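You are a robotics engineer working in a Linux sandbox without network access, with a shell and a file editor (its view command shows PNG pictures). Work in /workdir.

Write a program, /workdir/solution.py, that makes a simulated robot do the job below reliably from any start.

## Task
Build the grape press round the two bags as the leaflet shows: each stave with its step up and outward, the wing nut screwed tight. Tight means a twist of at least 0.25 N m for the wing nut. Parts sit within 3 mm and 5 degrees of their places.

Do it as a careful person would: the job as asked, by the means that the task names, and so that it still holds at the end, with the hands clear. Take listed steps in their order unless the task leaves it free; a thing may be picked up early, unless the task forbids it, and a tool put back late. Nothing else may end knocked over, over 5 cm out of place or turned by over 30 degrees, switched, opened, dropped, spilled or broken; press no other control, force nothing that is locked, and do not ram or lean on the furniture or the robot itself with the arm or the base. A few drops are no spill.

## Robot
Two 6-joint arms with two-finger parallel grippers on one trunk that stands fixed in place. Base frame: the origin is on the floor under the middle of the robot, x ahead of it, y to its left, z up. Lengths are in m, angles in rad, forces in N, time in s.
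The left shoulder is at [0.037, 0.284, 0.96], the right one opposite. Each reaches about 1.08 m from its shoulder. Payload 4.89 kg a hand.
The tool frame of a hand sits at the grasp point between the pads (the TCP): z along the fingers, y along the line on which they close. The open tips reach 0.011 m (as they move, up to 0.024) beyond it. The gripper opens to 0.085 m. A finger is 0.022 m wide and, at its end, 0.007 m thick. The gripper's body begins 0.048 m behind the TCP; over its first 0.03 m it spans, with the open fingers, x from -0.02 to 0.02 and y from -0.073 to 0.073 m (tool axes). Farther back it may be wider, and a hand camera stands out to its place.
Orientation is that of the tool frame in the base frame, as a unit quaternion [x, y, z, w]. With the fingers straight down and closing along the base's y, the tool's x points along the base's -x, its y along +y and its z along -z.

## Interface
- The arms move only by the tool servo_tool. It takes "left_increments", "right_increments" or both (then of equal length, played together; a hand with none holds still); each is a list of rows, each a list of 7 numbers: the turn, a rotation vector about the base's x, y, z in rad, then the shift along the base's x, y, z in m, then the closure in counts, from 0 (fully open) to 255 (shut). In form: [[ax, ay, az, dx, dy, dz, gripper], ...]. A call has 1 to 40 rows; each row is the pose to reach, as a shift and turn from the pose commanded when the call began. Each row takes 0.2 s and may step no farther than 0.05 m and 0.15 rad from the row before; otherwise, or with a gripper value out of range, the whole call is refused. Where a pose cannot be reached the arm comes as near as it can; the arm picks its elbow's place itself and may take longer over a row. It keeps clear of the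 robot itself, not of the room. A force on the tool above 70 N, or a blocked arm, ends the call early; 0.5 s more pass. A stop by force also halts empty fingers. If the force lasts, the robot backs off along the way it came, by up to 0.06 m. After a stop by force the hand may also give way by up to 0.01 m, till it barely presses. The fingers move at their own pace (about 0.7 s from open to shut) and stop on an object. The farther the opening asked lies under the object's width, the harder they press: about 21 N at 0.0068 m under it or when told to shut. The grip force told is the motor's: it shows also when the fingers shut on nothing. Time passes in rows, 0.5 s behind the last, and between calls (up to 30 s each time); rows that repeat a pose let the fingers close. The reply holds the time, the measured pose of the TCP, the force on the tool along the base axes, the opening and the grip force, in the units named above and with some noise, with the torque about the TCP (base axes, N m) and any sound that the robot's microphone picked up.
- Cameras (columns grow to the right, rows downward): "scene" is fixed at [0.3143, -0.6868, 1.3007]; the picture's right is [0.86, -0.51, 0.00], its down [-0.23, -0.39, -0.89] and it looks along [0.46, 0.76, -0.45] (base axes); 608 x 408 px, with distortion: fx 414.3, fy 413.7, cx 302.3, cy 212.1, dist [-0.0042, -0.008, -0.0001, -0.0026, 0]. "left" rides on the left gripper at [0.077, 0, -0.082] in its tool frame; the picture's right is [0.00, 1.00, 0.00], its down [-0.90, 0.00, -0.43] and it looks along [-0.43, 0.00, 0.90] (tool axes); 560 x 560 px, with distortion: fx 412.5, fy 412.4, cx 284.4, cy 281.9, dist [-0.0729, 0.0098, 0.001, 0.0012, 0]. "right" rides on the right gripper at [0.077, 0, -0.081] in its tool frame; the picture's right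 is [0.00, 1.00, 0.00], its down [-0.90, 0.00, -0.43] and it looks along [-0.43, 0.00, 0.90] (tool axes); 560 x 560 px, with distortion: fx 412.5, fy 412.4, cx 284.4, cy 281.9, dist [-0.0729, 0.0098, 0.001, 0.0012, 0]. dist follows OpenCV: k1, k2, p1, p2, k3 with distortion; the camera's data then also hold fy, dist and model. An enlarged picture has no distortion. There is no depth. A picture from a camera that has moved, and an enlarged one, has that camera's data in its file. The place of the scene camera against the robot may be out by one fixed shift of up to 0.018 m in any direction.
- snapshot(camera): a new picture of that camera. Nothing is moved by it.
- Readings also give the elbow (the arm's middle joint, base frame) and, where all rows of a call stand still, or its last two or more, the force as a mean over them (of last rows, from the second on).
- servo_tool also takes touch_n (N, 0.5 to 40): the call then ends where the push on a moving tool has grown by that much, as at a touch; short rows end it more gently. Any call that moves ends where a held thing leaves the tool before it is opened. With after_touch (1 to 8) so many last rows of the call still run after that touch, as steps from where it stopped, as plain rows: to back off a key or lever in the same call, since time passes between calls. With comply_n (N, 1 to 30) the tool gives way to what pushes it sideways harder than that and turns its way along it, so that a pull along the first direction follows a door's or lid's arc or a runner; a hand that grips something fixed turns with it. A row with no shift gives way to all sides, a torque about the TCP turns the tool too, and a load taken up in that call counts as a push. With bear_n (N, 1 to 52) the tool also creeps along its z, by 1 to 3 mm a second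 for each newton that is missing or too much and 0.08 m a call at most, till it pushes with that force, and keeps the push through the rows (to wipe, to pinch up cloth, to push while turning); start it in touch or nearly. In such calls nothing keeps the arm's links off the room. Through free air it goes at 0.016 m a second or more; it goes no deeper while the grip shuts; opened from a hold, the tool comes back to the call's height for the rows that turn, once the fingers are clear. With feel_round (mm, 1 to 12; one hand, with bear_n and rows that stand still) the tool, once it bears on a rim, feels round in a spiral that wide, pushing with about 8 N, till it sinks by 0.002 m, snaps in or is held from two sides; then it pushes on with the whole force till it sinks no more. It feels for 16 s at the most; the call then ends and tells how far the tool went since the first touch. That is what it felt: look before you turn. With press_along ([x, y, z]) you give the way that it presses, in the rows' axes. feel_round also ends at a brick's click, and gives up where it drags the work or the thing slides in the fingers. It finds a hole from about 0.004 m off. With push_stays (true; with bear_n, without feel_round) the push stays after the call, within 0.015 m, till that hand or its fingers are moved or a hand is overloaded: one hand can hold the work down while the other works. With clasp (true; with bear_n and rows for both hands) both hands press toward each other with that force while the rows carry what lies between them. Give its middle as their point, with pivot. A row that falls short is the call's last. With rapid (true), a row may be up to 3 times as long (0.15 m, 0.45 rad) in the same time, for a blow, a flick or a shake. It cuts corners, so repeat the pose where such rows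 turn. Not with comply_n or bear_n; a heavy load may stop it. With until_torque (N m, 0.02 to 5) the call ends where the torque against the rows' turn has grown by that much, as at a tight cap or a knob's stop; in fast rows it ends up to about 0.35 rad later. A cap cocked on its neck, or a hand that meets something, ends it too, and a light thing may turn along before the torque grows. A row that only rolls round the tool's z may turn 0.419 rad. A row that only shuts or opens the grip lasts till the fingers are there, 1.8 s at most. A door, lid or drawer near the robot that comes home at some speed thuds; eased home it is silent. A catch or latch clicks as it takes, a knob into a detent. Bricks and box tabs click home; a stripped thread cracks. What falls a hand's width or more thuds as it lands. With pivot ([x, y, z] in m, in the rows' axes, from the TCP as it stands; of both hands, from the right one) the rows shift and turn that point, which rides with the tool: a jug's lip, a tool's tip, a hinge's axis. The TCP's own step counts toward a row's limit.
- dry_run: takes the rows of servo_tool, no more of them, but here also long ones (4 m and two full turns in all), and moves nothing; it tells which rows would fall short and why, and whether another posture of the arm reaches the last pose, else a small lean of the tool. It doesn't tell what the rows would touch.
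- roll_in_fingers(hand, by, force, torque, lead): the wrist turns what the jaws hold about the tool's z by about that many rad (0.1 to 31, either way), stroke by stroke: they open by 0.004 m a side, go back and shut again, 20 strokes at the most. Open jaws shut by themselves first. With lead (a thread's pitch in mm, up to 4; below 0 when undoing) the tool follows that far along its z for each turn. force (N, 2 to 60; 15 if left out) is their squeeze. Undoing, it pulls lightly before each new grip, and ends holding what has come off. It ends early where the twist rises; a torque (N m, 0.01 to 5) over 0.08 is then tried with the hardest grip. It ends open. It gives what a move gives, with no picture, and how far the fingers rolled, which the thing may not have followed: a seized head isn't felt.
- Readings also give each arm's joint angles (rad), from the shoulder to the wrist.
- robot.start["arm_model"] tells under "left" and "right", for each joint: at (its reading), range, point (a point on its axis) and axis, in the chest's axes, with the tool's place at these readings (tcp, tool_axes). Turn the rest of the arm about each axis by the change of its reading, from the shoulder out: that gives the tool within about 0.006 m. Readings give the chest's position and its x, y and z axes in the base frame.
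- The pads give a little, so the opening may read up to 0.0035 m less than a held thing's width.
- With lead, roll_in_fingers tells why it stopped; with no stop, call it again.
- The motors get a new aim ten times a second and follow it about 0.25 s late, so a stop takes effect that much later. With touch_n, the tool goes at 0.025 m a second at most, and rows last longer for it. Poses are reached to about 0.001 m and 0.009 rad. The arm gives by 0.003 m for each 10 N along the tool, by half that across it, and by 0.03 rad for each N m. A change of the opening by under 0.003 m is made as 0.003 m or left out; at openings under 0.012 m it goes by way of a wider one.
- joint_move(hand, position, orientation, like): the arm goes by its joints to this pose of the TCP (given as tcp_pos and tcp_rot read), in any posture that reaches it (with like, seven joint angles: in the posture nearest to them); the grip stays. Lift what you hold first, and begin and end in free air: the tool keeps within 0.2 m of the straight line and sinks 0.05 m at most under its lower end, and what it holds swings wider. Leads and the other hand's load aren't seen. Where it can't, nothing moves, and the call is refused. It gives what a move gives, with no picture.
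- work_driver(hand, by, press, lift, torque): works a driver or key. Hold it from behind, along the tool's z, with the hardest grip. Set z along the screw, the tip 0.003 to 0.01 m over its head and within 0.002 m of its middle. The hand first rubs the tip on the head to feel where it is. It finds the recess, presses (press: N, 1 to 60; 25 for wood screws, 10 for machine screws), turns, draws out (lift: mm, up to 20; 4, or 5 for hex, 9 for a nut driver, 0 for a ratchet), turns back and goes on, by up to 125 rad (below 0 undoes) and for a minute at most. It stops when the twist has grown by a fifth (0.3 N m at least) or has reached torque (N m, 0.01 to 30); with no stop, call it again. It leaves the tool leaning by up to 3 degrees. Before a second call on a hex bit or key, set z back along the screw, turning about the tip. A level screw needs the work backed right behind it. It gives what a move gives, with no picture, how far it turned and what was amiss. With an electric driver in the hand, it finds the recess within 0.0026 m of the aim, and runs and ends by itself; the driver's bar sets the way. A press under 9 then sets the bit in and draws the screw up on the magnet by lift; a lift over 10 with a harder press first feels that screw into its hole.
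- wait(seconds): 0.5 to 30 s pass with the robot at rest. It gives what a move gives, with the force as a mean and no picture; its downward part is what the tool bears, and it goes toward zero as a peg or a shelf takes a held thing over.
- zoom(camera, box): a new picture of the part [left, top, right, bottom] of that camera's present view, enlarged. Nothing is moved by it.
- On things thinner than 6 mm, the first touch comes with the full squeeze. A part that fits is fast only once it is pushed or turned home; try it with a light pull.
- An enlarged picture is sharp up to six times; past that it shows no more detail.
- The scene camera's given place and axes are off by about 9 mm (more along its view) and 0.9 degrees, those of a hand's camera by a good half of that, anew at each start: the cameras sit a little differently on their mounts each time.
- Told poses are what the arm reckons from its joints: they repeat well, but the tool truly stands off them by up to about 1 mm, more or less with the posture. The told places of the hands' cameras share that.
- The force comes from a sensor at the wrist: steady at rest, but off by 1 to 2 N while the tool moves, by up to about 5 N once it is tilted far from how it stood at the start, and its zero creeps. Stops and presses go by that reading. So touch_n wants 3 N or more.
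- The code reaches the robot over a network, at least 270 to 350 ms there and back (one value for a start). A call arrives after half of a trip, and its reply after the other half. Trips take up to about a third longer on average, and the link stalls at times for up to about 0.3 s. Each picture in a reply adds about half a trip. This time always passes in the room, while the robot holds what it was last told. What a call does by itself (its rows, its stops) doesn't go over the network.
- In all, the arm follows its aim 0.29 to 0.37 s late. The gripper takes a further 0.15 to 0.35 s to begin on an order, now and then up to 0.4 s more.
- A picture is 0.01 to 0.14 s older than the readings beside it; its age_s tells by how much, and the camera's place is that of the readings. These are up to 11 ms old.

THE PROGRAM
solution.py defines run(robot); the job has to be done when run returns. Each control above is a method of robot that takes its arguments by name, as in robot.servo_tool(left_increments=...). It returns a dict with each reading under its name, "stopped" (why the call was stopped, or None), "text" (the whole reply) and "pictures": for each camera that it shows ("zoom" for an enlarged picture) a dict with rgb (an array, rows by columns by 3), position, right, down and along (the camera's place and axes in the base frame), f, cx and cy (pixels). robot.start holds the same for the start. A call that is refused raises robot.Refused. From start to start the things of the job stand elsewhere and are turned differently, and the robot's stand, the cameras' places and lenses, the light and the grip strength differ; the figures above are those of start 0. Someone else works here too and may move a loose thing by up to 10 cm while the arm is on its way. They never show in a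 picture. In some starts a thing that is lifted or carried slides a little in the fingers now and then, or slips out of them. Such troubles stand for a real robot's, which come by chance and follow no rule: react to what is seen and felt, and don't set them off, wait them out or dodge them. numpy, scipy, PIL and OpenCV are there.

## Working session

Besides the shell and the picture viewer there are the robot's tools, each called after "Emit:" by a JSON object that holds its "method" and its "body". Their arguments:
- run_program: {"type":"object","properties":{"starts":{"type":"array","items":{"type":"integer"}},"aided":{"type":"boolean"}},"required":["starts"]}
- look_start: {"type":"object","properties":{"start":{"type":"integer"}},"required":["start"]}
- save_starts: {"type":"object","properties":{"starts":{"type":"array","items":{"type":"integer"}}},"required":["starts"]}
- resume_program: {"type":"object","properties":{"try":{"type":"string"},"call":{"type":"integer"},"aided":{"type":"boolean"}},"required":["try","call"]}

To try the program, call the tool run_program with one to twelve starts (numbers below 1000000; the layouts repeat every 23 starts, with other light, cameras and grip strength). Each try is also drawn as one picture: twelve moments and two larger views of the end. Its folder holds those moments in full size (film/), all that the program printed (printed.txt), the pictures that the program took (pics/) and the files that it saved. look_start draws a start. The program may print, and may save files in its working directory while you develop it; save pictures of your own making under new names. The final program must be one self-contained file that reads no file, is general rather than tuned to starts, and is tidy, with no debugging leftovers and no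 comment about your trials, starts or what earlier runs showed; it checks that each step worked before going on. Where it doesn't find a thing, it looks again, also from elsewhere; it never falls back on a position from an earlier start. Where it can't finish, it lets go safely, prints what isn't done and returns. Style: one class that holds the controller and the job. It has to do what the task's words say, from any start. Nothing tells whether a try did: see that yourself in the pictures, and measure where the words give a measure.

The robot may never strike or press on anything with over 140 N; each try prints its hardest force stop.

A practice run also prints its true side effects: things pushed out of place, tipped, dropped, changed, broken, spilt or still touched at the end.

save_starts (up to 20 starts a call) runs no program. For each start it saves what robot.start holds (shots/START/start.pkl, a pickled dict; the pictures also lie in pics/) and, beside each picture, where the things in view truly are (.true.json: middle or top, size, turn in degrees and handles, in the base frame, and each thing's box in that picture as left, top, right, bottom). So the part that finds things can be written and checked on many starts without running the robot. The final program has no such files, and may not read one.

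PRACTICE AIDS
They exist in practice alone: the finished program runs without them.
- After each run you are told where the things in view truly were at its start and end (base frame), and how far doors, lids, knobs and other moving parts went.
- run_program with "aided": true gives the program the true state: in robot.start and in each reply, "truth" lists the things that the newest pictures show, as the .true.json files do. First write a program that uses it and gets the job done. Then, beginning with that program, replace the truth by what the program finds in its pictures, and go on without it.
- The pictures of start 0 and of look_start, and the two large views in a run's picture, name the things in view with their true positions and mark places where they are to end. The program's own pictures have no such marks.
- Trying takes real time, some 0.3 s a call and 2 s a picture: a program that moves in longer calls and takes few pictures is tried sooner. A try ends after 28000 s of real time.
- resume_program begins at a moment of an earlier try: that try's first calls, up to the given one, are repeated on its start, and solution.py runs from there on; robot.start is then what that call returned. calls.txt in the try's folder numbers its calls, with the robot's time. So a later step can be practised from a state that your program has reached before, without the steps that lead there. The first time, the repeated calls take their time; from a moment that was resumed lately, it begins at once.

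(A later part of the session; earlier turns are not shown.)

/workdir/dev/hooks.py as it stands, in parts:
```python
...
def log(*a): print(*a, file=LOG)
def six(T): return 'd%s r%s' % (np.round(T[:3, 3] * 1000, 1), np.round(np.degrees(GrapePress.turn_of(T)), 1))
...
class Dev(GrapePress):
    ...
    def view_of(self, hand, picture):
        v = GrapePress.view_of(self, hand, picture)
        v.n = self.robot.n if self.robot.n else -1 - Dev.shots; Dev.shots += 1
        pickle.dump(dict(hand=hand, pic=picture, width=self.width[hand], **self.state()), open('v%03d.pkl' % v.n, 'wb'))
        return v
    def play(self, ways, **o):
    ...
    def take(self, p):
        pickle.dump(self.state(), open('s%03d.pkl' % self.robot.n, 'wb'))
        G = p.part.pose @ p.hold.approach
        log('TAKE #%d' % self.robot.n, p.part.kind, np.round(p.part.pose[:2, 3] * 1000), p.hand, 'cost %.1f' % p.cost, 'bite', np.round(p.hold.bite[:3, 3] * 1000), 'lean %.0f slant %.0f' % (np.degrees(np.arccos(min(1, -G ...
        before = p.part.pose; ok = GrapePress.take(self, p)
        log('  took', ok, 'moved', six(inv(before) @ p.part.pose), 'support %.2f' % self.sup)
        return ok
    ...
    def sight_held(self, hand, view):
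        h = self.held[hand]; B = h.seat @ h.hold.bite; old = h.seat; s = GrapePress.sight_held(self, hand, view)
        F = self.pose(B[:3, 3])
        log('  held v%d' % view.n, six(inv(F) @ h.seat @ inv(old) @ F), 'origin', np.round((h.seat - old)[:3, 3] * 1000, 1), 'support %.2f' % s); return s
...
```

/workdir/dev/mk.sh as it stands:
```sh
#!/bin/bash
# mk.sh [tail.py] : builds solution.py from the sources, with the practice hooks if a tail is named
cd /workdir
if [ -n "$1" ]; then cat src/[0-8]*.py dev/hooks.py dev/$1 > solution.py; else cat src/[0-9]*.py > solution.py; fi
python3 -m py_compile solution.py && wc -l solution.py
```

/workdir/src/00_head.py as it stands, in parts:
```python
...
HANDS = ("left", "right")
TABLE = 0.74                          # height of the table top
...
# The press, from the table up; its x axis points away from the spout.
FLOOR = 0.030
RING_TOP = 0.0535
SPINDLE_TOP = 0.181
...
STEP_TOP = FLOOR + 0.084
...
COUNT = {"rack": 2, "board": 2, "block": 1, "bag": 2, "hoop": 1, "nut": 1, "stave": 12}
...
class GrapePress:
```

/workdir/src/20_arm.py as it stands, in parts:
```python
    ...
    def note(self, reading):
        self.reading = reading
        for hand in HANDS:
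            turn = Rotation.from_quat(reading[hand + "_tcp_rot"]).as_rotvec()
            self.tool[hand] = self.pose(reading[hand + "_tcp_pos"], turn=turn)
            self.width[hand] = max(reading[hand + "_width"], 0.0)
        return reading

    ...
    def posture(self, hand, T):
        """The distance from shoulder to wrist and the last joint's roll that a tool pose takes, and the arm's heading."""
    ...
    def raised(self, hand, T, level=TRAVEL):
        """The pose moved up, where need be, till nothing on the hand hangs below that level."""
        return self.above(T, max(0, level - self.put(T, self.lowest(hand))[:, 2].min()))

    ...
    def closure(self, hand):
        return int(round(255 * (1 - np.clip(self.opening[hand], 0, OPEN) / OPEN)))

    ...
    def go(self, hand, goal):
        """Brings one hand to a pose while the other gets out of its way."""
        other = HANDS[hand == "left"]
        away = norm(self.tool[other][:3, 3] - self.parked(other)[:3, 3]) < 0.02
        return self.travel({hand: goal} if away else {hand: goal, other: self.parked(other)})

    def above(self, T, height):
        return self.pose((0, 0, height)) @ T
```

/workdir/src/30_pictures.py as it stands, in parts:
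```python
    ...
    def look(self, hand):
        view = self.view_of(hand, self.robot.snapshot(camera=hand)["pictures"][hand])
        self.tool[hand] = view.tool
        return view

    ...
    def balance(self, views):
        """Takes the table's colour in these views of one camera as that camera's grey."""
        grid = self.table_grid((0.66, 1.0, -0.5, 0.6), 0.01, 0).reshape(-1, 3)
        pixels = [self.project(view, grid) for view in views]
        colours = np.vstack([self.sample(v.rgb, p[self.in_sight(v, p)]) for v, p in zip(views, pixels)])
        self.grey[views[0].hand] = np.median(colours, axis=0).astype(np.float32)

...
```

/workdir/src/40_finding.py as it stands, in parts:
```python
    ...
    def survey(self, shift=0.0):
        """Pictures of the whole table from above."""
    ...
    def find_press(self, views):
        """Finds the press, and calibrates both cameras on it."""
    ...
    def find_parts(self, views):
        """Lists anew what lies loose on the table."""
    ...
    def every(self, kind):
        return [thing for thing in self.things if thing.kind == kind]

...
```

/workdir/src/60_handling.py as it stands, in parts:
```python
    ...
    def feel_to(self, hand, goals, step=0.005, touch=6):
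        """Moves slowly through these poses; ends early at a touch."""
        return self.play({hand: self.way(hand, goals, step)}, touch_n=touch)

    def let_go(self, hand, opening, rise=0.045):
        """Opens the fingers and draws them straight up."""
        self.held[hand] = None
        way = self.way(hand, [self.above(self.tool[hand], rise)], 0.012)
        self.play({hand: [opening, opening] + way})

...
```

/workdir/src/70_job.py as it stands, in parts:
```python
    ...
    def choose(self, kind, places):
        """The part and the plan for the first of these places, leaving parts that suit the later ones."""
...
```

```bash
cd /workdir; sed -i 's/^FLOOR = 0.030/FLOOR = 0.034/' src/00_head.py; cat >> src/20_arm.py <<'EOF'
    def roll(self, hand, angle, step, **options):
        """Turns a hand that points down about its own axis, anticlockwise as seen from above."""
        angles = np.linspace(0, angle, int(abs(angle) / step) + 2)[1:]
        rows = [[*map(float, -a * self.tool[hand][:3, 2]), 0.0, 0.0, 0.0, self.closure(hand)] for a in angles]
        return self.note(self.robot.servo_tool(**{hand + "_increments": rows}, **options))["stopped"]

EOF
cat >> dev/hooks.py <<'EOF'
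    def roll(self, hand, angle, step, **o):
        out = GrapePress.roll(self, hand, angle, step, **o); r = self.reading
        log('  #%d %.1fs roll %.2f' % (self.robot.n, r['time_s'], angle), o, 'at', np.round((self.tool[hand] - self.press[hand])[:3, 3] * 1000, 1), 'roll %.2f' % self.posture(hand, self.tool[hand])[1],
            'F', np.round(r[hand + '_wrist_force'], 1), 'T', np.round(np.array(r[hand + '_wrist_torque']) * 100, 1), 'w%.1f' % (r[hand + '_width'] * 1000), out or '',
            *[l for l in r['text'].split('\n') if re.search('sound|hear|thud|click|crack|short', l)])
        return out
EOF
cat > dev/t_exp.py <<'EOF'

def run(robot):
    g = Dev(robot); P = g.pose
    views = [g.view_of(h, robot.start['pictures'][h]) for h in HANDS] + g.survey()
    for h in HANDS: g.balance([v for v in views if v.hand == h])
    g.find_press(views); g.find_parts(views[2:])
    log({k: len(g.every(k)) for k in COUNT})
    import os
    mode = int(abs(robot.start['right_tcp_pos'][1]) * 10000) % 2
    if abs(g.press['left'][1, 3] - 0.05) < 0.02:
        p = g.choose('hoop', [[P((0, 0, STEP_TOP), a) for a in (0, np.pi)]]); h = p.hand
        home = p.part.pose
        if not g.take(p): return
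        g.sight_held(h, g.look(h))
        g.go(h, g.raised(h, g.press[h] @ p.place @ inv(g.held[h].seat))); g.sight_held(h, g.look(h))
        robot.wait(seconds=3); g.sight_held(h, g.look(h))
        g.go(h, g.above(p.part.pose @ inv(g.held[h].seat), 0.06)); g.sight_held(h, g.look(h))
        g.feel_to(h, [p.part.pose @ inv(g.held[h].seat)]); g.let_go(h, 0.03)
        return
    p = g.choose('nut', [[P((0, 0, SPINDLE_TOP), a) for a in np.arange(6) * np.pi / 3]]); h = p.hand
    if not g.take(p): return
    goal = lambda z: g.above(g.press[h] @ p.place @ inv(g.held[h].seat), z)
    g.go(h, goal(0.016)); v = g.look(h); g.sight_held(h, v)
    log('seat', six(g.held[h].seat), 'goal z', goal(0)[2, 3] - TABLE)
    g.feel_to(h, [goal(0.006), goal(-0.012)], 0.002, 4)
    log(g.reading['text'])
    r = g.posture(h, g.tool[h])[1]
    while r < 2.7:
        g.roll(h, min(2.8 - r, 3), 0.39, bear_n=3); r = g.posture(h, g.tool[h])[1]
    for k in range(4): g.roll(h, -1.4, 0.39, bear_n=5, until_torque=0.35)
    log(g.reading['text'])
    g.look(h)
    g.feel_to(h, [g.above(g.tool[h], 0.004)], 0.002, 6)
    g.feel_to(h, [g.above(g.tool[h], -0.002)], 0.002, 6)
    for k in range(3):
        g.play({h: [0.07]}); g.roll(h, np.pi, 0.39); g.look(h); g.play({h: [0.0]})
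        g.roll(h, -np.pi, 0.39, until_torque=0.35, **({'bear_n': 3} if k != 1 else {}))
    g.let_go(h, 0.07); g.look(h)
EOF
dev/mk.sh t_exp.py
```

```text
1042 solution.py
```

Emit:
{"method": "run_program", "body": {"starts": [2,3,4,11]}}

```text
start 2: the program ran to its end; ended at 60 s after 32 calls; force stops 0; side effects: none; picture: runs/010_start2/film.png
truly, at the start (base frame, m): grape bag middle [0.957, 0.042, 0.774], turned 51.0 degrees; grape bag middle [0.868, -0.363, 0.774], turned -26.0 degrees; basket stave middle [0.775, 0.415, 0.8], turned 180.0 degrees; basket stave middle [0.775, 0.379, 0.8], turned 180.0 degrees; basket stave middle [0.775, 0.343, 0.8], turned 180.0 degrees; basket stave middle [0.775, 0.307, 0.8], turned 180.0 degrees; basket stave middle [0.775, 0.271, 0.8], turned 180.0 degrees; basket stave middle [0.775, 0.235, 0.8], turned 180.0 degrees; basket stave middle [0.791, -0.089, 0.8], turned 0.0 degrees; basket stave middle [0.791, -0.125, 0.8], turned 0.0 degrees; basket stave middle [0.791, -0.161, 0.8], turned 0.0 degrees; basket stave middle [0.79, -0.197, 0.8], turned 0.0 degrees; basket stave middle [0.79, -0.233, 0.8], turned 0.0 degrees; basket stave middle [0.79, -0.269, 0.8], turned 0.0 degrees; iron hoop middle [0.93, 0.44, 0.748], turned -51.0 degrees; half round board middle [0.954, -0.172, 0.754], turned 63.0 degrees
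truly, at the end (base frame, m): grape bag middle [0.957, 0.042, 0.774], turned 51.0 degrees; grape bag middle [0.868, -0.363, 0.774], turned -26.0 degrees; basket stave middle [0.775, 0.415, 0.8], turned 180.0 degrees; basket stave middle [0.775, 0.379, 0.8], turned 180.0 degrees; basket stave middle [0.775, 0.343, 0.8], turned 180.0 degrees; basket stave middle [0.775, 0.307, 0.8], turned 180.0 degrees; basket stave middle [0.775, 0.271, 0.8], turned 180.0 degrees; basket stave middle [0.775, 0.235, 0.8], turned 180.0 degrees; basket stave middle [0.791, -0.089, 0.8], turned 0.0 degrees; basket stave middle [0.791, -0.125, 0.8], turned 0.0 degrees; basket stave middle [0.791, -0.161, 0.8], turned 0.0 degrees; basket stave middle [0.79, -0.197, 0.8], turned 0.0 degrees; basket stave middle [0.79, -0.233, 0.8], turned 0.0 degrees; basket stave middle [0.79, -0.269, 0.8], turned 0.0 degrees; iron hoop middle [0.929, 0.442, 0.748], turned -51.0 degrees; half round board middle [0.954, -0.172, 0.754], turned 63.0 degrees

start 3: the program ran to its end; ended at 100 s after 52 calls; force stops 2, the hardest at 76 N; side effects: none; picture: runs/010_start3/film.png
truly, at the start (base frame, m): grape bag middle [0.832, -0.049, 0.774], turned -159.0 degrees; grape bag middle [1.015, -0.245, 0.774], turned 34.0 degrees; basket stave middle [0.802, 0.46, 0.8], turned 170.0 degrees; basket stave middle [0.796, 0.425, 0.8], turned 170.0 degrees; basket stave middle [0.79, 0.389, 0.8], turned 170.0 degrees; basket stave middle [0.783, 0.354, 0.8], turned 170.0 degrees; basket stave middle [0.777, 0.318, 0.8], turned 170.0 degrees; basket stave middle [0.771, 0.283, 0.8], turned 170.0 degrees; basket stave middle [0.711, -0.035, 0.8], turned 8.0 degrees; basket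 stave middle [0.717, -0.07, 0.8], turned 8.0 degrees; basket stave middle [0.722, -0.106, 0.8], turned 8.0 degrees; basket stave middle [0.727, -0.142, 0.8], turned 8.0 degrees; basket stave middle [0.732, -0.177, 0.8], turned 8.0 degrees; basket stave middle [0.737, -0.213, 0.8], turned 8.0 degrees; iron hoop middle [0.965, 0.492, 0.748], turned -175.0 degrees; half round board middle [0.669, 0.062, 0.754], turned 173.0 degrees
truly, at the end (base frame, m): grape bag middle [0.832, -0.049, 0.774], turned -159.0 degrees; grape bag middle [1.015, -0.245, 0.774], turned 34.0 degrees; basket stave middle [0.802, 0.46, 0.8], turned 170.0 degrees; basket stave middle [0.796, 0.425, 0.8], turned 170.0 degrees; basket stave middle [0.79, 0.389, 0.8], turned 170.0 degrees; basket stave middle [0.783, 0.354, 0.8], turned 170.0 degrees; basket stave middle [0.777, 0.318, 0.8], turned 170.0 degrees; basket stave middle [0.771, 0.283, 0.8], turned 170.0 degrees; basket stave middle [0.711, -0.035, 0.8], turned 8.0 degrees; basket stave middle [0.717, -0.07, 0.8], turned 8.0 degrees; basket stave middle [0.722, -0.106, 0.8], turned 8.0 degrees; basket stave middle [0.727, -0.142, 0.8], turned 8.0 degrees; basket stave middle [0.732, -0.177, 0.8], turned 8.0 degrees; basket stave middle [0.737, -0.213, 0.8], turned 8.0 degrees; iron hoop middle [0.965, 0.492, 0.748], turned -175.0 degrees; half round board middle [0.669, 0.062, 0.754], turned 173.0 degrees

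start 4: the program ran to its end; ended at 103 s after 52 calls; force stops 1, the hardest at 72 N; side effects: none; picture: runs/010_start4/film.png
truly, at the start (base frame, m): grape bag middle [0.893, -0.19, 0.774], turned 150.0 degrees; grape bag middle [0.827, -0.329, 0.774], turned 52.0 degrees; basket stave middle [0.835, 0.494, 0.8], turned 154.0 degrees; basket stave middle [0.819, 0.462, 0.8], turned 154.0 degrees; basket stave middle [0.803, 0.43, 0.8], turned 154.0 degrees; basket stave middle [0.787, 0.397, 0.8], turned 154.0 degrees; basket stave middle [0.771, 0.365, 0.8], turned 154.0 degrees; basket stave middle [0.755, 0.333, 0.8], turned 154.0 degrees; basket stave middle [0.709, -0.074, 0.8], turned 10.0 degrees; basket stave middle [0.715, -0.109, 0.8], turned 10.0 degrees; basket stave middle [0.721, -0.145, 0.8], turned 10.0 degrees; basket stave middle [0.727, -0.18, 0.8], turned 10.0 degrees; basket stave middle [0.733, -0.216, 0.8], turned 10.0 degrees; basket stave middle [0.739, -0.251, 0.8], turned 10.0 degrees; iron hoop middle [1.064, 0.399, 0.748], turned 158.0 degrees; half round board middle [0.884, -0.002, 0.754], turned -88.0 degrees
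truly, at the end (base frame, m): grape bag middle [0.893, -0.19, 0.774], turned 150.0 degrees; grape bag middle [0.827, -0.329, 0.774], turned 52.0 degrees; basket stave middle [0.835, 0.494, 0.8], turned 154.0 degrees; basket stave middle [0.819, 0.462, 0.8], turned 154.0 degrees; basket stave middle [0.803, 0.43, 0.8], turned 154.0 degrees; basket stave middle [0.787, 0.397, 0.8], turned 154.0 degrees; basket stave middle [0.771, 0.365, 0.8], turned 154.0 degrees; basket stave middle [0.755, 0.333, 0.8], turned 154.0 degrees; basket stave middle [0.709, -0.074, 0.8], turned 10.0 degrees; basket stave middle [0.715, -0.109, 0.8], turned 10.0 degrees; basket stave middle [0.721, -0.145, 0.8], turned 10.0 degrees; basket stave middle [0.727, -0.18, 0.8], turned 10.0 degrees; basket stave middle [0.733, -0.216, 0.8], turned 10.0 degrees; basket stave middle [0.739, -0.251, 0.8], turned 10.0 degrees; iron hoop middle [1.064, 0.399, 0.748], turned 158.0 degrees; half round board middle [0.884, -0.002, 0.754], turned -88.0 degrees

start 11: the program ran to its end; ended at 60 s after 32 calls; force stops 0; side effects: none; picture: runs/010_start11/film.png
truly, at the start (base frame, m): grape bag middle [0.986, -0.067, 0.774], turned -67.0 degrees; grape bag middle [0.907, -0.305, 0.774], turned -76.0 degrees; basket stave middle [0.813, 0.402, 0.8], turned 177.0 degrees; basket stave middle [0.812, 0.366, 0.8], turned 177.0 degrees; basket stave middle [0.81, 0.33, 0.8], turned 177.0 degrees; basket stave middle [0.808, 0.294, 0.8], turned 177.0 degrees; basket stave middle [0.806, 0.258, 0.8], turned 177.0 degrees; basket stave middle [0.804, 0.222, 0.8], turned 177.0 degrees; basket stave middle [0.79, -0.089, 0.8], turned 0.0 degrees; basket stave middle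 [0.79, -0.125, 0.8], turned 0.0 degrees; basket stave middle [0.791, -0.161, 0.8], turned 0.0 degrees; basket stave middle [0.791, -0.197, 0.8], turned 0.0 degrees; basket stave middle [0.791, -0.233, 0.8], turned 0.0 degrees; basket stave middle [0.792, -0.269, 0.8], turned 0.0 degrees; iron hoop middle [1.032, 0.315, 0.748], turned -22.0 degrees; half round board middle [0.708, -0.17, 0.754], turned 84.0 degrees
truly, at the end (base frame, m): grape bag middle [0.986, -0.067, 0.774], turned -67.0 degrees; grape bag middle [0.907, -0.305, 0.774], turned -76.0 degrees; basket stave middle [0.813, 0.402, 0.8], turned 177.0 degrees; basket stave middle [0.812, 0.366, 0.8], turned 177.0 degrees; basket stave middle [0.81, 0.33, 0.8], turned 177.0 degrees; basket stave middle [0.808, 0.294, 0.8], turned 177.0 degrees; basket stave middle [0.806, 0.258, 0.8], turned 177.0 degrees; basket stave middle [0.804, 0.222, 0.8], turned 177.0 degrees; basket stave middle [0.79, -0.089, 0.8], turned 0.0 degrees; basket stave middle [0.79, -0.125, 0.8], turned 0.0 degrees; basket stave middle [0.791, -0.161, 0.8], turned 0.0 degrees; basket stave middle [0.791, -0.197, 0.8], turned 0.0 degrees; basket stave middle [0.791, -0.233, 0.8], turned 0.0 degrees; basket stave middle [0.792, -0.269, 0.8], turned 0.0 degrees; iron hoop middle [1.031, 0.316, 0.748], turned -22.0 degrees; half round board middle [0.708, -0.17, 0.754], turned 84.0 degrees
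```

```bash
cd /workdir; for s in 2 11 3 4; do echo == $s; sed -n '/^{/,$p' runs/010_start$s/log.txt | cut -c1-260; done
```

```text
== 2
{'rack': 2, 'board': 2, 'block': 1, 'bag': 2, 'hoop': 1, 'nut': 1, 'stave': 12}
TAKE #18 hoop [929. 440.] left cost 2.1 bite [ 0. 80.  9.] lean 0 slant 0 to d[  0.   0. 118.] r[0. 0. 0.]
  #19 32.5s l {'rapid': True} z91.3 miss [-1.1  0.5  0.3] [ 0.2 -0.1 -0.3] F [ 0.1  1.  -0.2] T [-14.   2.   0.] w31.9 
  #21 37.0s l {'touch_n': 6} z25.9 miss [ 0.1 -0.6 -0.1] [ 0.1 -0.   0.1] F [0.2 0.8 0.2] T [-12.   4.   0.] w31.9 
  #22 38.5s l  z26.0  F [0.1 0.2 0.1] T [-13.   0.  -8.] w12.0 
  #23 40.3s l  z55.9 miss [-0.6  0.  -0.1] [0.2 0.1 0. ] F [-0.1  0.3 -2.5] T [3. 5. 0.] w12.0 
  took True moved d[ 0.7 -0.2 -0. ] r[ 0. -0.  0.] support 0.80
  held v24 d[-0.9 -0.   1.1] r[-0.  1.  0.] origin [-0.7 -0.   2.5] support 1.00
  #25 44.5s l {'rapid': True} z221.8 miss [ 0.3 -0.1 -0.3] [-0.1 -0.3  0.1] F [ 0.1  0.8 -1.4] T [1. 1. 0.] w12.0 
  held v26 d[-1.1 -0.   2.1] r[ 0.   2.1 -0. ] origin [-0.7  0.   5. ] support 0.79
  held v27 d[ 0.4  0.  -1.3] r[-0.  -0.9  0. ] origin [ 0.2 -0.  -2.5] support 0.76
  #28 53.2s l {'rapid': True} z88.5 miss [-0.3 -0.3  0.7] [-0.   0.1 -0.4] F [ 0.1  0.4 -1.5] T [5. 9. 2.] w12.0 
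  held v29 d[ 0.3  0.  -0.4] r[-0.  -0.4  0. ] origin [ 0.2 -0.  -0.9] support 1.00
  #30 57.3s l {'touch_n': 6} z27.1 miss [-0.4  0.2 -0.4] [ 0.2 -0.2  0.1] F [-0.1  0.5 -1.4] T [3. 7. 1.] w12.0 
  #31 59.9s l  z72.6 miss [ 0.1 -0.3  0.5] [-0. -0.  0.] F [-0.2  0.5 -0.4] T [-6. -4. -1.] w30.5 
== 11
{'rack': 2, 'board': 2, 'block': 1, 'bag': 2, 'hoop': 1, 'nut': 1, 'stave': 12}
TAKE #18 hoop [1030.  314.] left cost 2.3 bite [ 0. 80.  9.] lean 4 slant 0 to d[  0.   0. 118.] r[0. 0. 0.]
  #19 32.7s l {'rapid': True} z91.4 miss [-0.1  0.7 -0.2] [ 0.1  0.1 -0.3] F [-0.1 -0.1  0.6] T [ 3. -1.  0.] w31.3 
  #21 37.3s l {'touch_n': 6} z26.1 miss [ 0.1 -0.6 -0.6] [0.1 0.1 0.2] F [0.4 0.1 0.5] T [0. 4. 1.] w31.3 
  #22 39.1s l  z26.0  F [-0.1 -0.1  0.2] T [ 2. -5.  0.] w11.9 
  #23 41.1s l  z56.0 miss [-0.9  0.   0. ] [ 0.2 -0.3  0. ] F [ 0.2  0.6 -1. ] T [-3. 13. -2.] w11.9 
  took True moved d[ 0.5 -0.9 -0. ] r[0. 0. 0.] support 0.89
  held v24 d[-0.5 -0.   1.3] r[-0.   1.4  0. ] origin [-0.1 -0.   3.2] support 0.69
  #25 44.9s l {'rapid': True} z221.7 miss [-0.  -0.4 -0.5] [ 0.2 -0.   0.1] F [-0.2  0.1 -1.1] T [14. -4.  0.] w11.9 
  held v26 d[-0.3 -0.   0.2] r[-0.   0.5  0. ] origin [-0.2 -0.   0.9] support 0.39
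  held v27 d[-0.  -0.   0.1] r[-0.   0.1  0. ] origin [ 0.  -0.   0.1] support 0.39
  #28 53.4s l {'rapid': True} z86.7 miss [-0.9  0.7 -0.7] [ 0.  -0.  -0.3] F [ 0.3  0.1 -1. ] T [ 3. 17.  0.] w11.9 
  held v29 d[-0.  -0.   0.1] r[-0.   0.1  0. ] origin [ 0.  -0.   0.3] support 0.45
  #30 57.5s l {'touch_n': 6} z27.5 miss [ 0.3  0.1 -0. ] [ 0.1 -0.4  0.3] F [ 0.   0.1 -1. ] T [ 5. 11.  2.] w11.9 
  #31 60.1s l  z72.8 miss [-0.5 -0.3  0.3] [-0. -0. -0.] F [ 0.6 -0.1 -0.2] T [ 1.  6. -1.] w30.3 
== 3
{'rack': 2, 'board': 2, 'block': 1, 'bag': 2, 'hoop': 1, 'nut': 1, 'stave': 12}
TAKE #18 nut [889. 240.] left cost 2.4 bite [ 0.  0. 17.] lean 7 slant 0 to d[  0.   0. 181.] r[  0.   0. 120.]
  #19 33.1s l {'rapid': True} z92.3 miss [-0.2  1.1  0.1] [-0.3  0.2 -0.1] F [-0.1  0.2  0. ] T [-3. -1.  2.] w40.4 
  #21 37.1s l {'touch_n': 6} z32.5 miss [-0.8 -0.6  0.5] [ 0.2 -0.1 -0.2] F [-0.1 -0.8  0. ] T [11.  1.  2.] w40.4 
  #22 38.6s l  z32.8  F [-0.3 -0.1  0.3] T [ 6. -3.  2.] w28.8 
  #23 40.3s l  z61.9 miss [-0.3  0.3 -0.9] [0.  0.1 0. ] F [ 0.2 -0.3 -1.9] T [5. 3. 0.] w28.8 
  took True moved d[ 0.5 -0.3 -0. ] r[-0.   0.   0.6] support 0.93
  #24 43.3s l {'rapid': True} z230.3 miss [0.2 0.4 0.5] [-0.  -0.   0.4] F [-0.2 -0.3 -1.6] T [ 6.  0. -1.] w28.8 
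  held v25 d[ 0.1 -0.7  0.5] r[0.  1.6 0.1] origin [ 0.5 -0.7  0.5] support 0.92
seat d[-1.9 -0.7 33.3] r[124.4 124.7   5.9] goal z 0.21428882296095442
  #26 47.8s l {'touch_n': 4} z203.9 miss [0.6 0.1 1.6] [ 0.1  0.4 -0.1] F [0.3 0.3 0.1] T [-1.  0.  2.] w28.8 stopped in row 15 (left hand): the force on the tool changed by as much as was asked; the commanded pose now lies on the row's line, as far along as t
time_s: 47.8
left_tcp_pos: [0.7912, 0.1505, 0.9439]
left_tcp_rot: [-0.258, 0.965, -0.01, -0.048]
left_wrist_force: [0.3, 0.3, 0.1]
left_wrist_torque: [-0.01, 0.0, 0.02]
left_width: 0.0288
left_grip_force: 42.1
left_joint angles: [0.162, 0.778, 0.0, 0.97, 1.672, 1.513, 0.682]
left_elbow: [0.3529, 0.3649, 1.2629]
right_tcp_pos: [0.519, -0.3988, 1.1001]
right_tcp_rot: [0.001, 1.0, -0.003, 0.001]
right_wrist_force: [0.5, 0.4, 0.3]
right_wrist_torque: [-0.05, 0.06, 0.01]
right_width: 0.0852
right_grip_force: 0.1
right_joint angles: [-0.248, -0.119, 0.0, 1.792, 1.676, 1.576, -0.246]
right_elbow: [0.013, -0.4012, 1.3818]
left joints allow a turn about the tool's z of: [3.665, -2.269]
chest position: [0.0, 0.0001, 0.9601]
chest axes: [[1.0, 0.0, 0.0], [0.0, 1.0, 0.0], [0.0, 0.0, 1.0]]
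stopped in row 15 (left hand): the force on the tool changed by as much as was asked; the commanded pose now lies on the row's line, as far along as the tool got
  #27 50.9s roll 2.12 {'bear_n': 3} at [ 21.2 -13.9 206. ] roll 2.69 F [ 3.5 -4.1  0.5] T [-5.  5.  1.] w0.0 stopped in row 6 (left hand): the force on the tool passed its limit at 75 N (the readings are from after the stop); the commanded pose is now the meas
  #28 52.0s roll 0.11 {'bear_n': 3} at [ 22.  -14.7 203.9] roll 2.79 F [-0.1 -0.5  0.1] T [7. 0. 0.] w0.0 
  #29 53.8s roll -1.40 {'bear_n': 5, 'until_torque': 0.35} at [ 22.8 -16.4 197.8] roll 1.39 F [ 2.9 -4.9  2.5] T [6. 1. 1.] w0.0 
  #30 55.7s roll -1.40 {'bear_n': 5, 'until_torque': 0.35} at [ 19.8 -22.7 194.2] roll -0.00 F [ -3.9 -18.    5.6] T [-23.   8.  24.] w0.0 
  #31 57.4s roll -1.40 {'bear_n': 5, 'until_torque': 0.35} at [ 20.1 -23.7 191.4] roll -1.40 F [ -0.2 -20.4   2.3] T [-28.  12.  25.] w0.0 
  #32 59.2s roll -1.40 {'bear_n': 5, 'until_torque': 0.35} at [ 19.5 -25.5 192.9] roll -2.80 F [ -2.5 -24.5   7.7] T [-30.   7.  28.] w0.0 
time_s: 59.2
left_tcp_pos: [0.8093, 0.1238, 0.9329]
left_tcp_rot: [0.996, 0.08, -0.008, 0.045]
left_wrist_force: [-2.5, -24.5, 7.7]
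left_wrist_torque: [-0.3, 0.07, 0.28]
left_width: 0.0
left_grip_force: 30.7
left_joint angles: [0.18, 0.801, 0.0, 0.981, 1.791, 1.48, -2.801]
left_elbow: [0.3589, 0.358, 1.2559]
right_tcp_pos: [0.5189, -0.3996, 1.0999]
right_tcp_rot: [0.001, 1.0, -0.002, 0.001]
right_wrist_force: [0.2, 0.1, 0.5]
right_wrist_torque: [-0.02, 0.01, 0.0]
right_width: 0.0852
right_grip_force: 0.0
right_joint angles: [-0.248, -0.119, 0.0, 1.792, 1.676, 1.576, -0.246]
right_elbow: [0.013, -0.4012, 1.3818]
left joints allow a turn about the tool's z of: [0.175, -5.76]
chest position: [-0.0003, -0.0005, 0.9599]
chest axes: [[1.0, 0.0, 0.0003], [0.0, 1.0, 0.0007], [-0.0003, -0.0007, 1.0]]
stops so far: 1, the hardest at 75 N
  #34 61.4s l {'touch_n': 6} z193.2 miss [ 0.3  1.3 -3.5] [-0.2  0.2 -0.1] F [ 0.7 -1.7 -0.3] T [0. 4. 1.] w0.0 stopped in row 3 (left hand): the force on the tool changed by as much as was asked; the commanded pose now lies on the row's line, as far along as 
  #35 62.7s l {'touch_n': 6} z192.6 miss [ 0.2 -0.4  1.4] [ 0.2 -0.1  0.1] F [ 0.8 -1.5  2.3] T [1. 9. 1.] w0.0 
  #36 64.6s l  z191.3  F [0.6 0.7 0.2] T [-2.  6.  2.] w60.0 stopped in row 1 (left hand): the force on the tool passed its limit at 76 N (the readings are from after the stop); the commanded pose is now the measured one
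  #37 67.4s roll 3.14 {} at [ 27.1 -48.5 193.9] roll 0.34 F [18.3 -3.1  3. ] T [ 23.  16. -80.] w70.0 
  #39 70.0s l  z191.0  F [ 0.6 -0.5 -0.3] T [10. 11.  1.] w0.0 
  #40 72.8s roll -3.14 {'until_torque': 0.35, 'bear_n': 3} at [ 21.9 -50.  184.6] roll -2.79 F [-1.  -2.4  5.3] T [24. 17.  9.] w0.0 
  #41 79.1s l  z185.7  F [ 25.7 -58.   -0.6] T [100.  35. -48.] w63.2 
  #42 82.0s roll 3.14 {} at [ 31.9 -50.  182.2] roll 0.33 F [36.7 -7.3 -2.2] T [   0.  -22. -157.] w69.2 
  #44 84.3s l  z182.2  F [ 0.1 -0.3 -0.4] T [4. 2. 0.] w0.0 
  #45 87.0s roll -3.14 {'until_torque': 0.35} at [ 22.2 -49.  182. ] roll -2.78 F [ 0.2 -0.5  0.5] T [10.  3.  0.] w0.0 
  #46 89.0s l  z182.7  F [ 12.4 -15.4   0.2] T [ 25.  14. -34.] w69.6 
  #47 91.7s roll 3.14 {} at [ 25.9 -52.4 180.8] roll 0.35 F [ 17.8 -10.4  -3.9] T [ -8.  25. -66.] w69.6 
  #49 94.1s l  z181.8  F [0.4 0.  0.1] T [0. 7. 1.] w0.0 
  #50 96.5s roll -3.14 {'until_torque': 0.35, 'bear_n': 3} at [ 20.4 -56.2 175.4] roll -1.85 F [ 0.4 -2.1  3.1] T [16. 14.  7.] w0.0 stopped in row 9 (left hand): the torque grew by the amount asked; the commanded pose is now the measured one
  #51 99.4s l  z219.3 miss [-0.5  0.6 -1.1] [-0.7  0.   0.6] F [-0.3  0.1 -0.7] T [ 1. -4.  3.] w70.8 
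== 4
{'rack': 2, 'board': 2, 'block': 1, 'bag': 2, 'hoop': 1, 'nut': 1, 'stave': 12}
TAKE #18 nut [683. 383.] left cost 1.3 bite [ 0.  0. 17.] lean 0 slant -0 to d[  0.   0. 181.] r[ 0.  0. 60.]
  #19 33.1s l {'rapid': True} z90.9 miss [ 0.8 -0.4  0. ] [-0.2 -0.   0. ] F [-0.1  0.4  0.1] T [-2. -3.  2.] w48.4 
  #21 37.4s l {'touch_n': 6} z30.7 miss [-0.3 -0.3 -0.2] [-0.2 -0.  -0.4] F [0.4 0.3 0.3] T [-2.  3.  1.] w48.4 
  #22 39.2s l  z30.6  F [-0.1 -0.2  0.3] T [10.  4.  3.] w28.7 
  #23 41.1s l  z59.7 miss [-0.3  0.  -0.9] [0. 0. 0.] F [ 0.2  0.  -2. ] T [2. 4. 1.] w28.7 
  took True moved d[ 0.3  0.5 -0. ] r[-0.   0.   0.4] support 0.93
  #24 44.5s l {'rapid': True} z228.1 miss [ 0.3 -0.2  0.5] [ 0.2 -0.1 -0. ] F [-0.1  0.1 -1.6] T [ 1. -1.  3.] w28.7 
  held v25 d[-0.2  0.2  0.8] r[ 0.1  1.5 -0.2] origin [0.3 0.1 0.8] support 0.93
seat d[-0.   0.1 31.4] r[-126.7 -126.3    1.5] goal z 0.21240419784288433
  #26 49.2s l {'touch_n': 4} z201.9 miss [0.1 0.4 1.5] [-0.2  0.1 -0.3] F [0.1 0.1 0. ] T [5. 7. 3.] w28.7 stopped in row 15 (left hand): the force on the tool changed by as much as was asked; the commanded pose now lies on the row's line, as far along as the 
time_s: 49.2
left_tcp_pos: [0.7896, 0.1002, 0.9419]
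left_tcp_rot: [0.265, 0.964, -0.004, 0.012]
left_wrist_force: [0.1, 0.1, 0.0]
left_wrist_torque: [0.05, 0.07, 0.03]
left_width: 0.0287
left_grip_force: 26.1
left_joint angles: [0.241, 0.77, 0.0, 1.016, 1.812, 1.562, -0.293]
left_elbow: [0.3461, 0.343, 1.2649]
right_tcp_pos: [0.5206, -0.3995, 1.1007]
right_tcp_rot: [0.001, 1.0, -0.001, 0.003]
right_wrist_force: [0.0, -0.1, -0.2]
right_wrist_torque: [0.01, -0.02, -0.01]
right_width: 0.0853
right_grip_force: 0.0
right_joint angles: [-0.251, -0.119, 0.0, 1.791, 1.679, 1.571, -0.25]
right_elbow: [0.013, -0.4009, 1.3821]
left joints allow a turn about the tool's z of: [2.618, -3.316]
chest position: [-0.0001, -0.0001, 0.96]
chest axes: [[1.0, 0.0, 0.0], [0.0, 1.0, 0.0], [0.0, 0.0, 1.0]]
stopped in row 15 (left hand): the force on the tool changed by as much as was asked; the commanded pose now lies on the row's line, as far along as the tool got
  #27 51.9s roll 3.00 {'bear_n': 3} at [  1.2 -24.6 201.3] roll 1.98 F [-1.1 -5.1 -0.8] T [-3.  3.  5.] w0.0 stopped in row 8 (left hand): the force on the tool passed its limit at 72 N (the readings are from after the stop); the commanded pose is now the meas
  #28 53.5s roll 0.82 {'bear_n': 3} at [  5.6 -26.  201.2] roll 2.79 F [10.3 -6.4  5.1] T [ 18.  -4. -19.] w0.0 
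  #29 55.2s roll -1.40 {'bear_n': 5, 'until_torque': 0.35} at [  0.5 -26.2 201. ] roll 1.41 F [-4.  -4.5  5.4] T [ 0. 10.  9.] w0.0 
  #30 57.0s roll -1.40 {'bear_n': 5, 'until_torque': 0.35} at [  0.6 -27.2 200.1] roll 0.01 F [-3.8 -7.6  3.8] T [ 6.  3. 10.] w0.0 
  #31 58.9s roll -1.40 {'bear_n': 5, 'until_torque': 0.35} at [  2.  -24.8 201.2] roll -1.40 F [-0.6 -3.3  4.4] T [6. 4. 4.] w0.0 
  #32 60.8s roll -1.40 {'bear_n': 5, 'until_torque': 0.35} at [  1.6 -26.2 200. ] roll -2.79 F [-1.2 -6.9  3.6] T [2. 1. 6.] w0.0 
time_s: 60.8
left_tcp_pos: [0.7919, 0.0734, 0.94]
left_tcp_rot: [0.999, 0.037, 0.01, 0.008]
left_wrist_force: [-1.2, -6.9, 3.6]
left_wrist_torque: [0.02, 0.01, 0.06]
left_width: 0.0
left_grip_force: 21.5
left_joint angles: [0.274, 0.808, 0.0, 0.953, 1.785, 1.562, -2.796]
left_elbow: [0.354, 0.33, 1.2529]
right_tcp_pos: [0.5206, -0.3994, 1.1007]
right_tcp_rot: [0.001, 1.0, -0.001, 0.003]
right_wrist_force: [0.0, -0.3, -0.4]
right_wrist_torque: [0.04, 0.0, -0.01]
right_width: 0.0853
right_grip_force: 0.0
right_joint angles: [-0.25, -0.119, 0.0, 1.791, 1.679, 1.571, -0.25]
right_elbow: [0.013, -0.4009, 1.3821]
left joints allow a turn about the tool's z of: [0.175, -5.76]
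chest position: [-0.0002, -0.0002, 0.96]
chest axes: [[1.0, 0.0, 0.0001], [0.0, 1.0, 0.0002], [-0.0001, -0.0002, 1.0]]
stops so far: 1, the hardest at 72 N
  #34 63.0s l {'touch_n': 6} z201.7 miss [ 1.6  0.3 -2. ] [0.  0.2 0. ] F [-1.4 -4.7  0.2] T [-1. -4.  5.] w0.0 
  #35 64.4s l {'touch_n': 6} z200.9 miss [-0.1 -0.2  1.2] [ 0.  -0.1  0. ] F [ 0.1 -4.2  0.9] T [1. 7. 2.] w0.0 
  #36 66.8s l  z201.8  F [ 0.4 -0.6  2.3] T [9. 6. 3.] w73.1 
  #37 69.6s roll 3.14 {} at [  2.4 -24.  200. ] roll 0.35 F [ 0.1 -0.2 -0.3] T [3. 2. 1.] w70.8 
  #39 76.2s l  z204.7  F [-13.7  51.9  10.7] T [131.  33.   4.] w13.9 
  #40 79.0s roll -3.14 {'until_torque': 0.35, 'bear_n': 3} at [  2.3 -23.7 199.1] roll -2.76 F [-0.1  0.  -0.2] T [ 1. -2. -1.] w0.0 
  #41 80.9s l  z199.1  F [ 0.  -0.7 -0.4] T [11. -2.  1.] w70.8 
  #42 83.7s roll 3.14 {} at [  1.9 -23.9 198.9] roll 0.38 F [ 0.2  0.2 -0.1] T [-2.  1.  2.] w70.8 
  #44 86.5s l  z199.1  F [ 0.4  0.  -0.1] T [0. 4. 1.] w0.0 
  #45 89.3s roll -3.14 {'until_torque': 0.35} at [  2.1 -23.8 199. ] roll -2.77 F [ 0.5 -0.4 -0.5] T [8. 7. 1.] w0.0 
  #46 91.4s l  z199.1  F [ 0.5  0.  -0.1] T [3. 5. 0.] w70.5 
  #47 94.1s roll 3.14 {} at [  1.9 -24.  198.9] roll 0.38 F [ 0.5 -0.6 -0.2] T [9. 6. 0.] w70.5 
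  #49 96.6s l  z198.7  F [ 0.6 -0.2 -0.3] T [2. 9. 1.] w0.0 
  #50 99.5s roll -3.14 {'until_torque': 0.35, 'bear_n': 3} at [  1.6 -22.3 186.8] roll -2.77 F [ 0.7  0.3 -0.2] T [-3.  8.  2.] w0.0 
  #51 102.5s l  z232.0 miss [-0.1 -0.6  0.2] [ 0.  -0.1 -0.1] F [-0.1  0.3 -0.7] T [-2. -3.  0.] w70.5 
```

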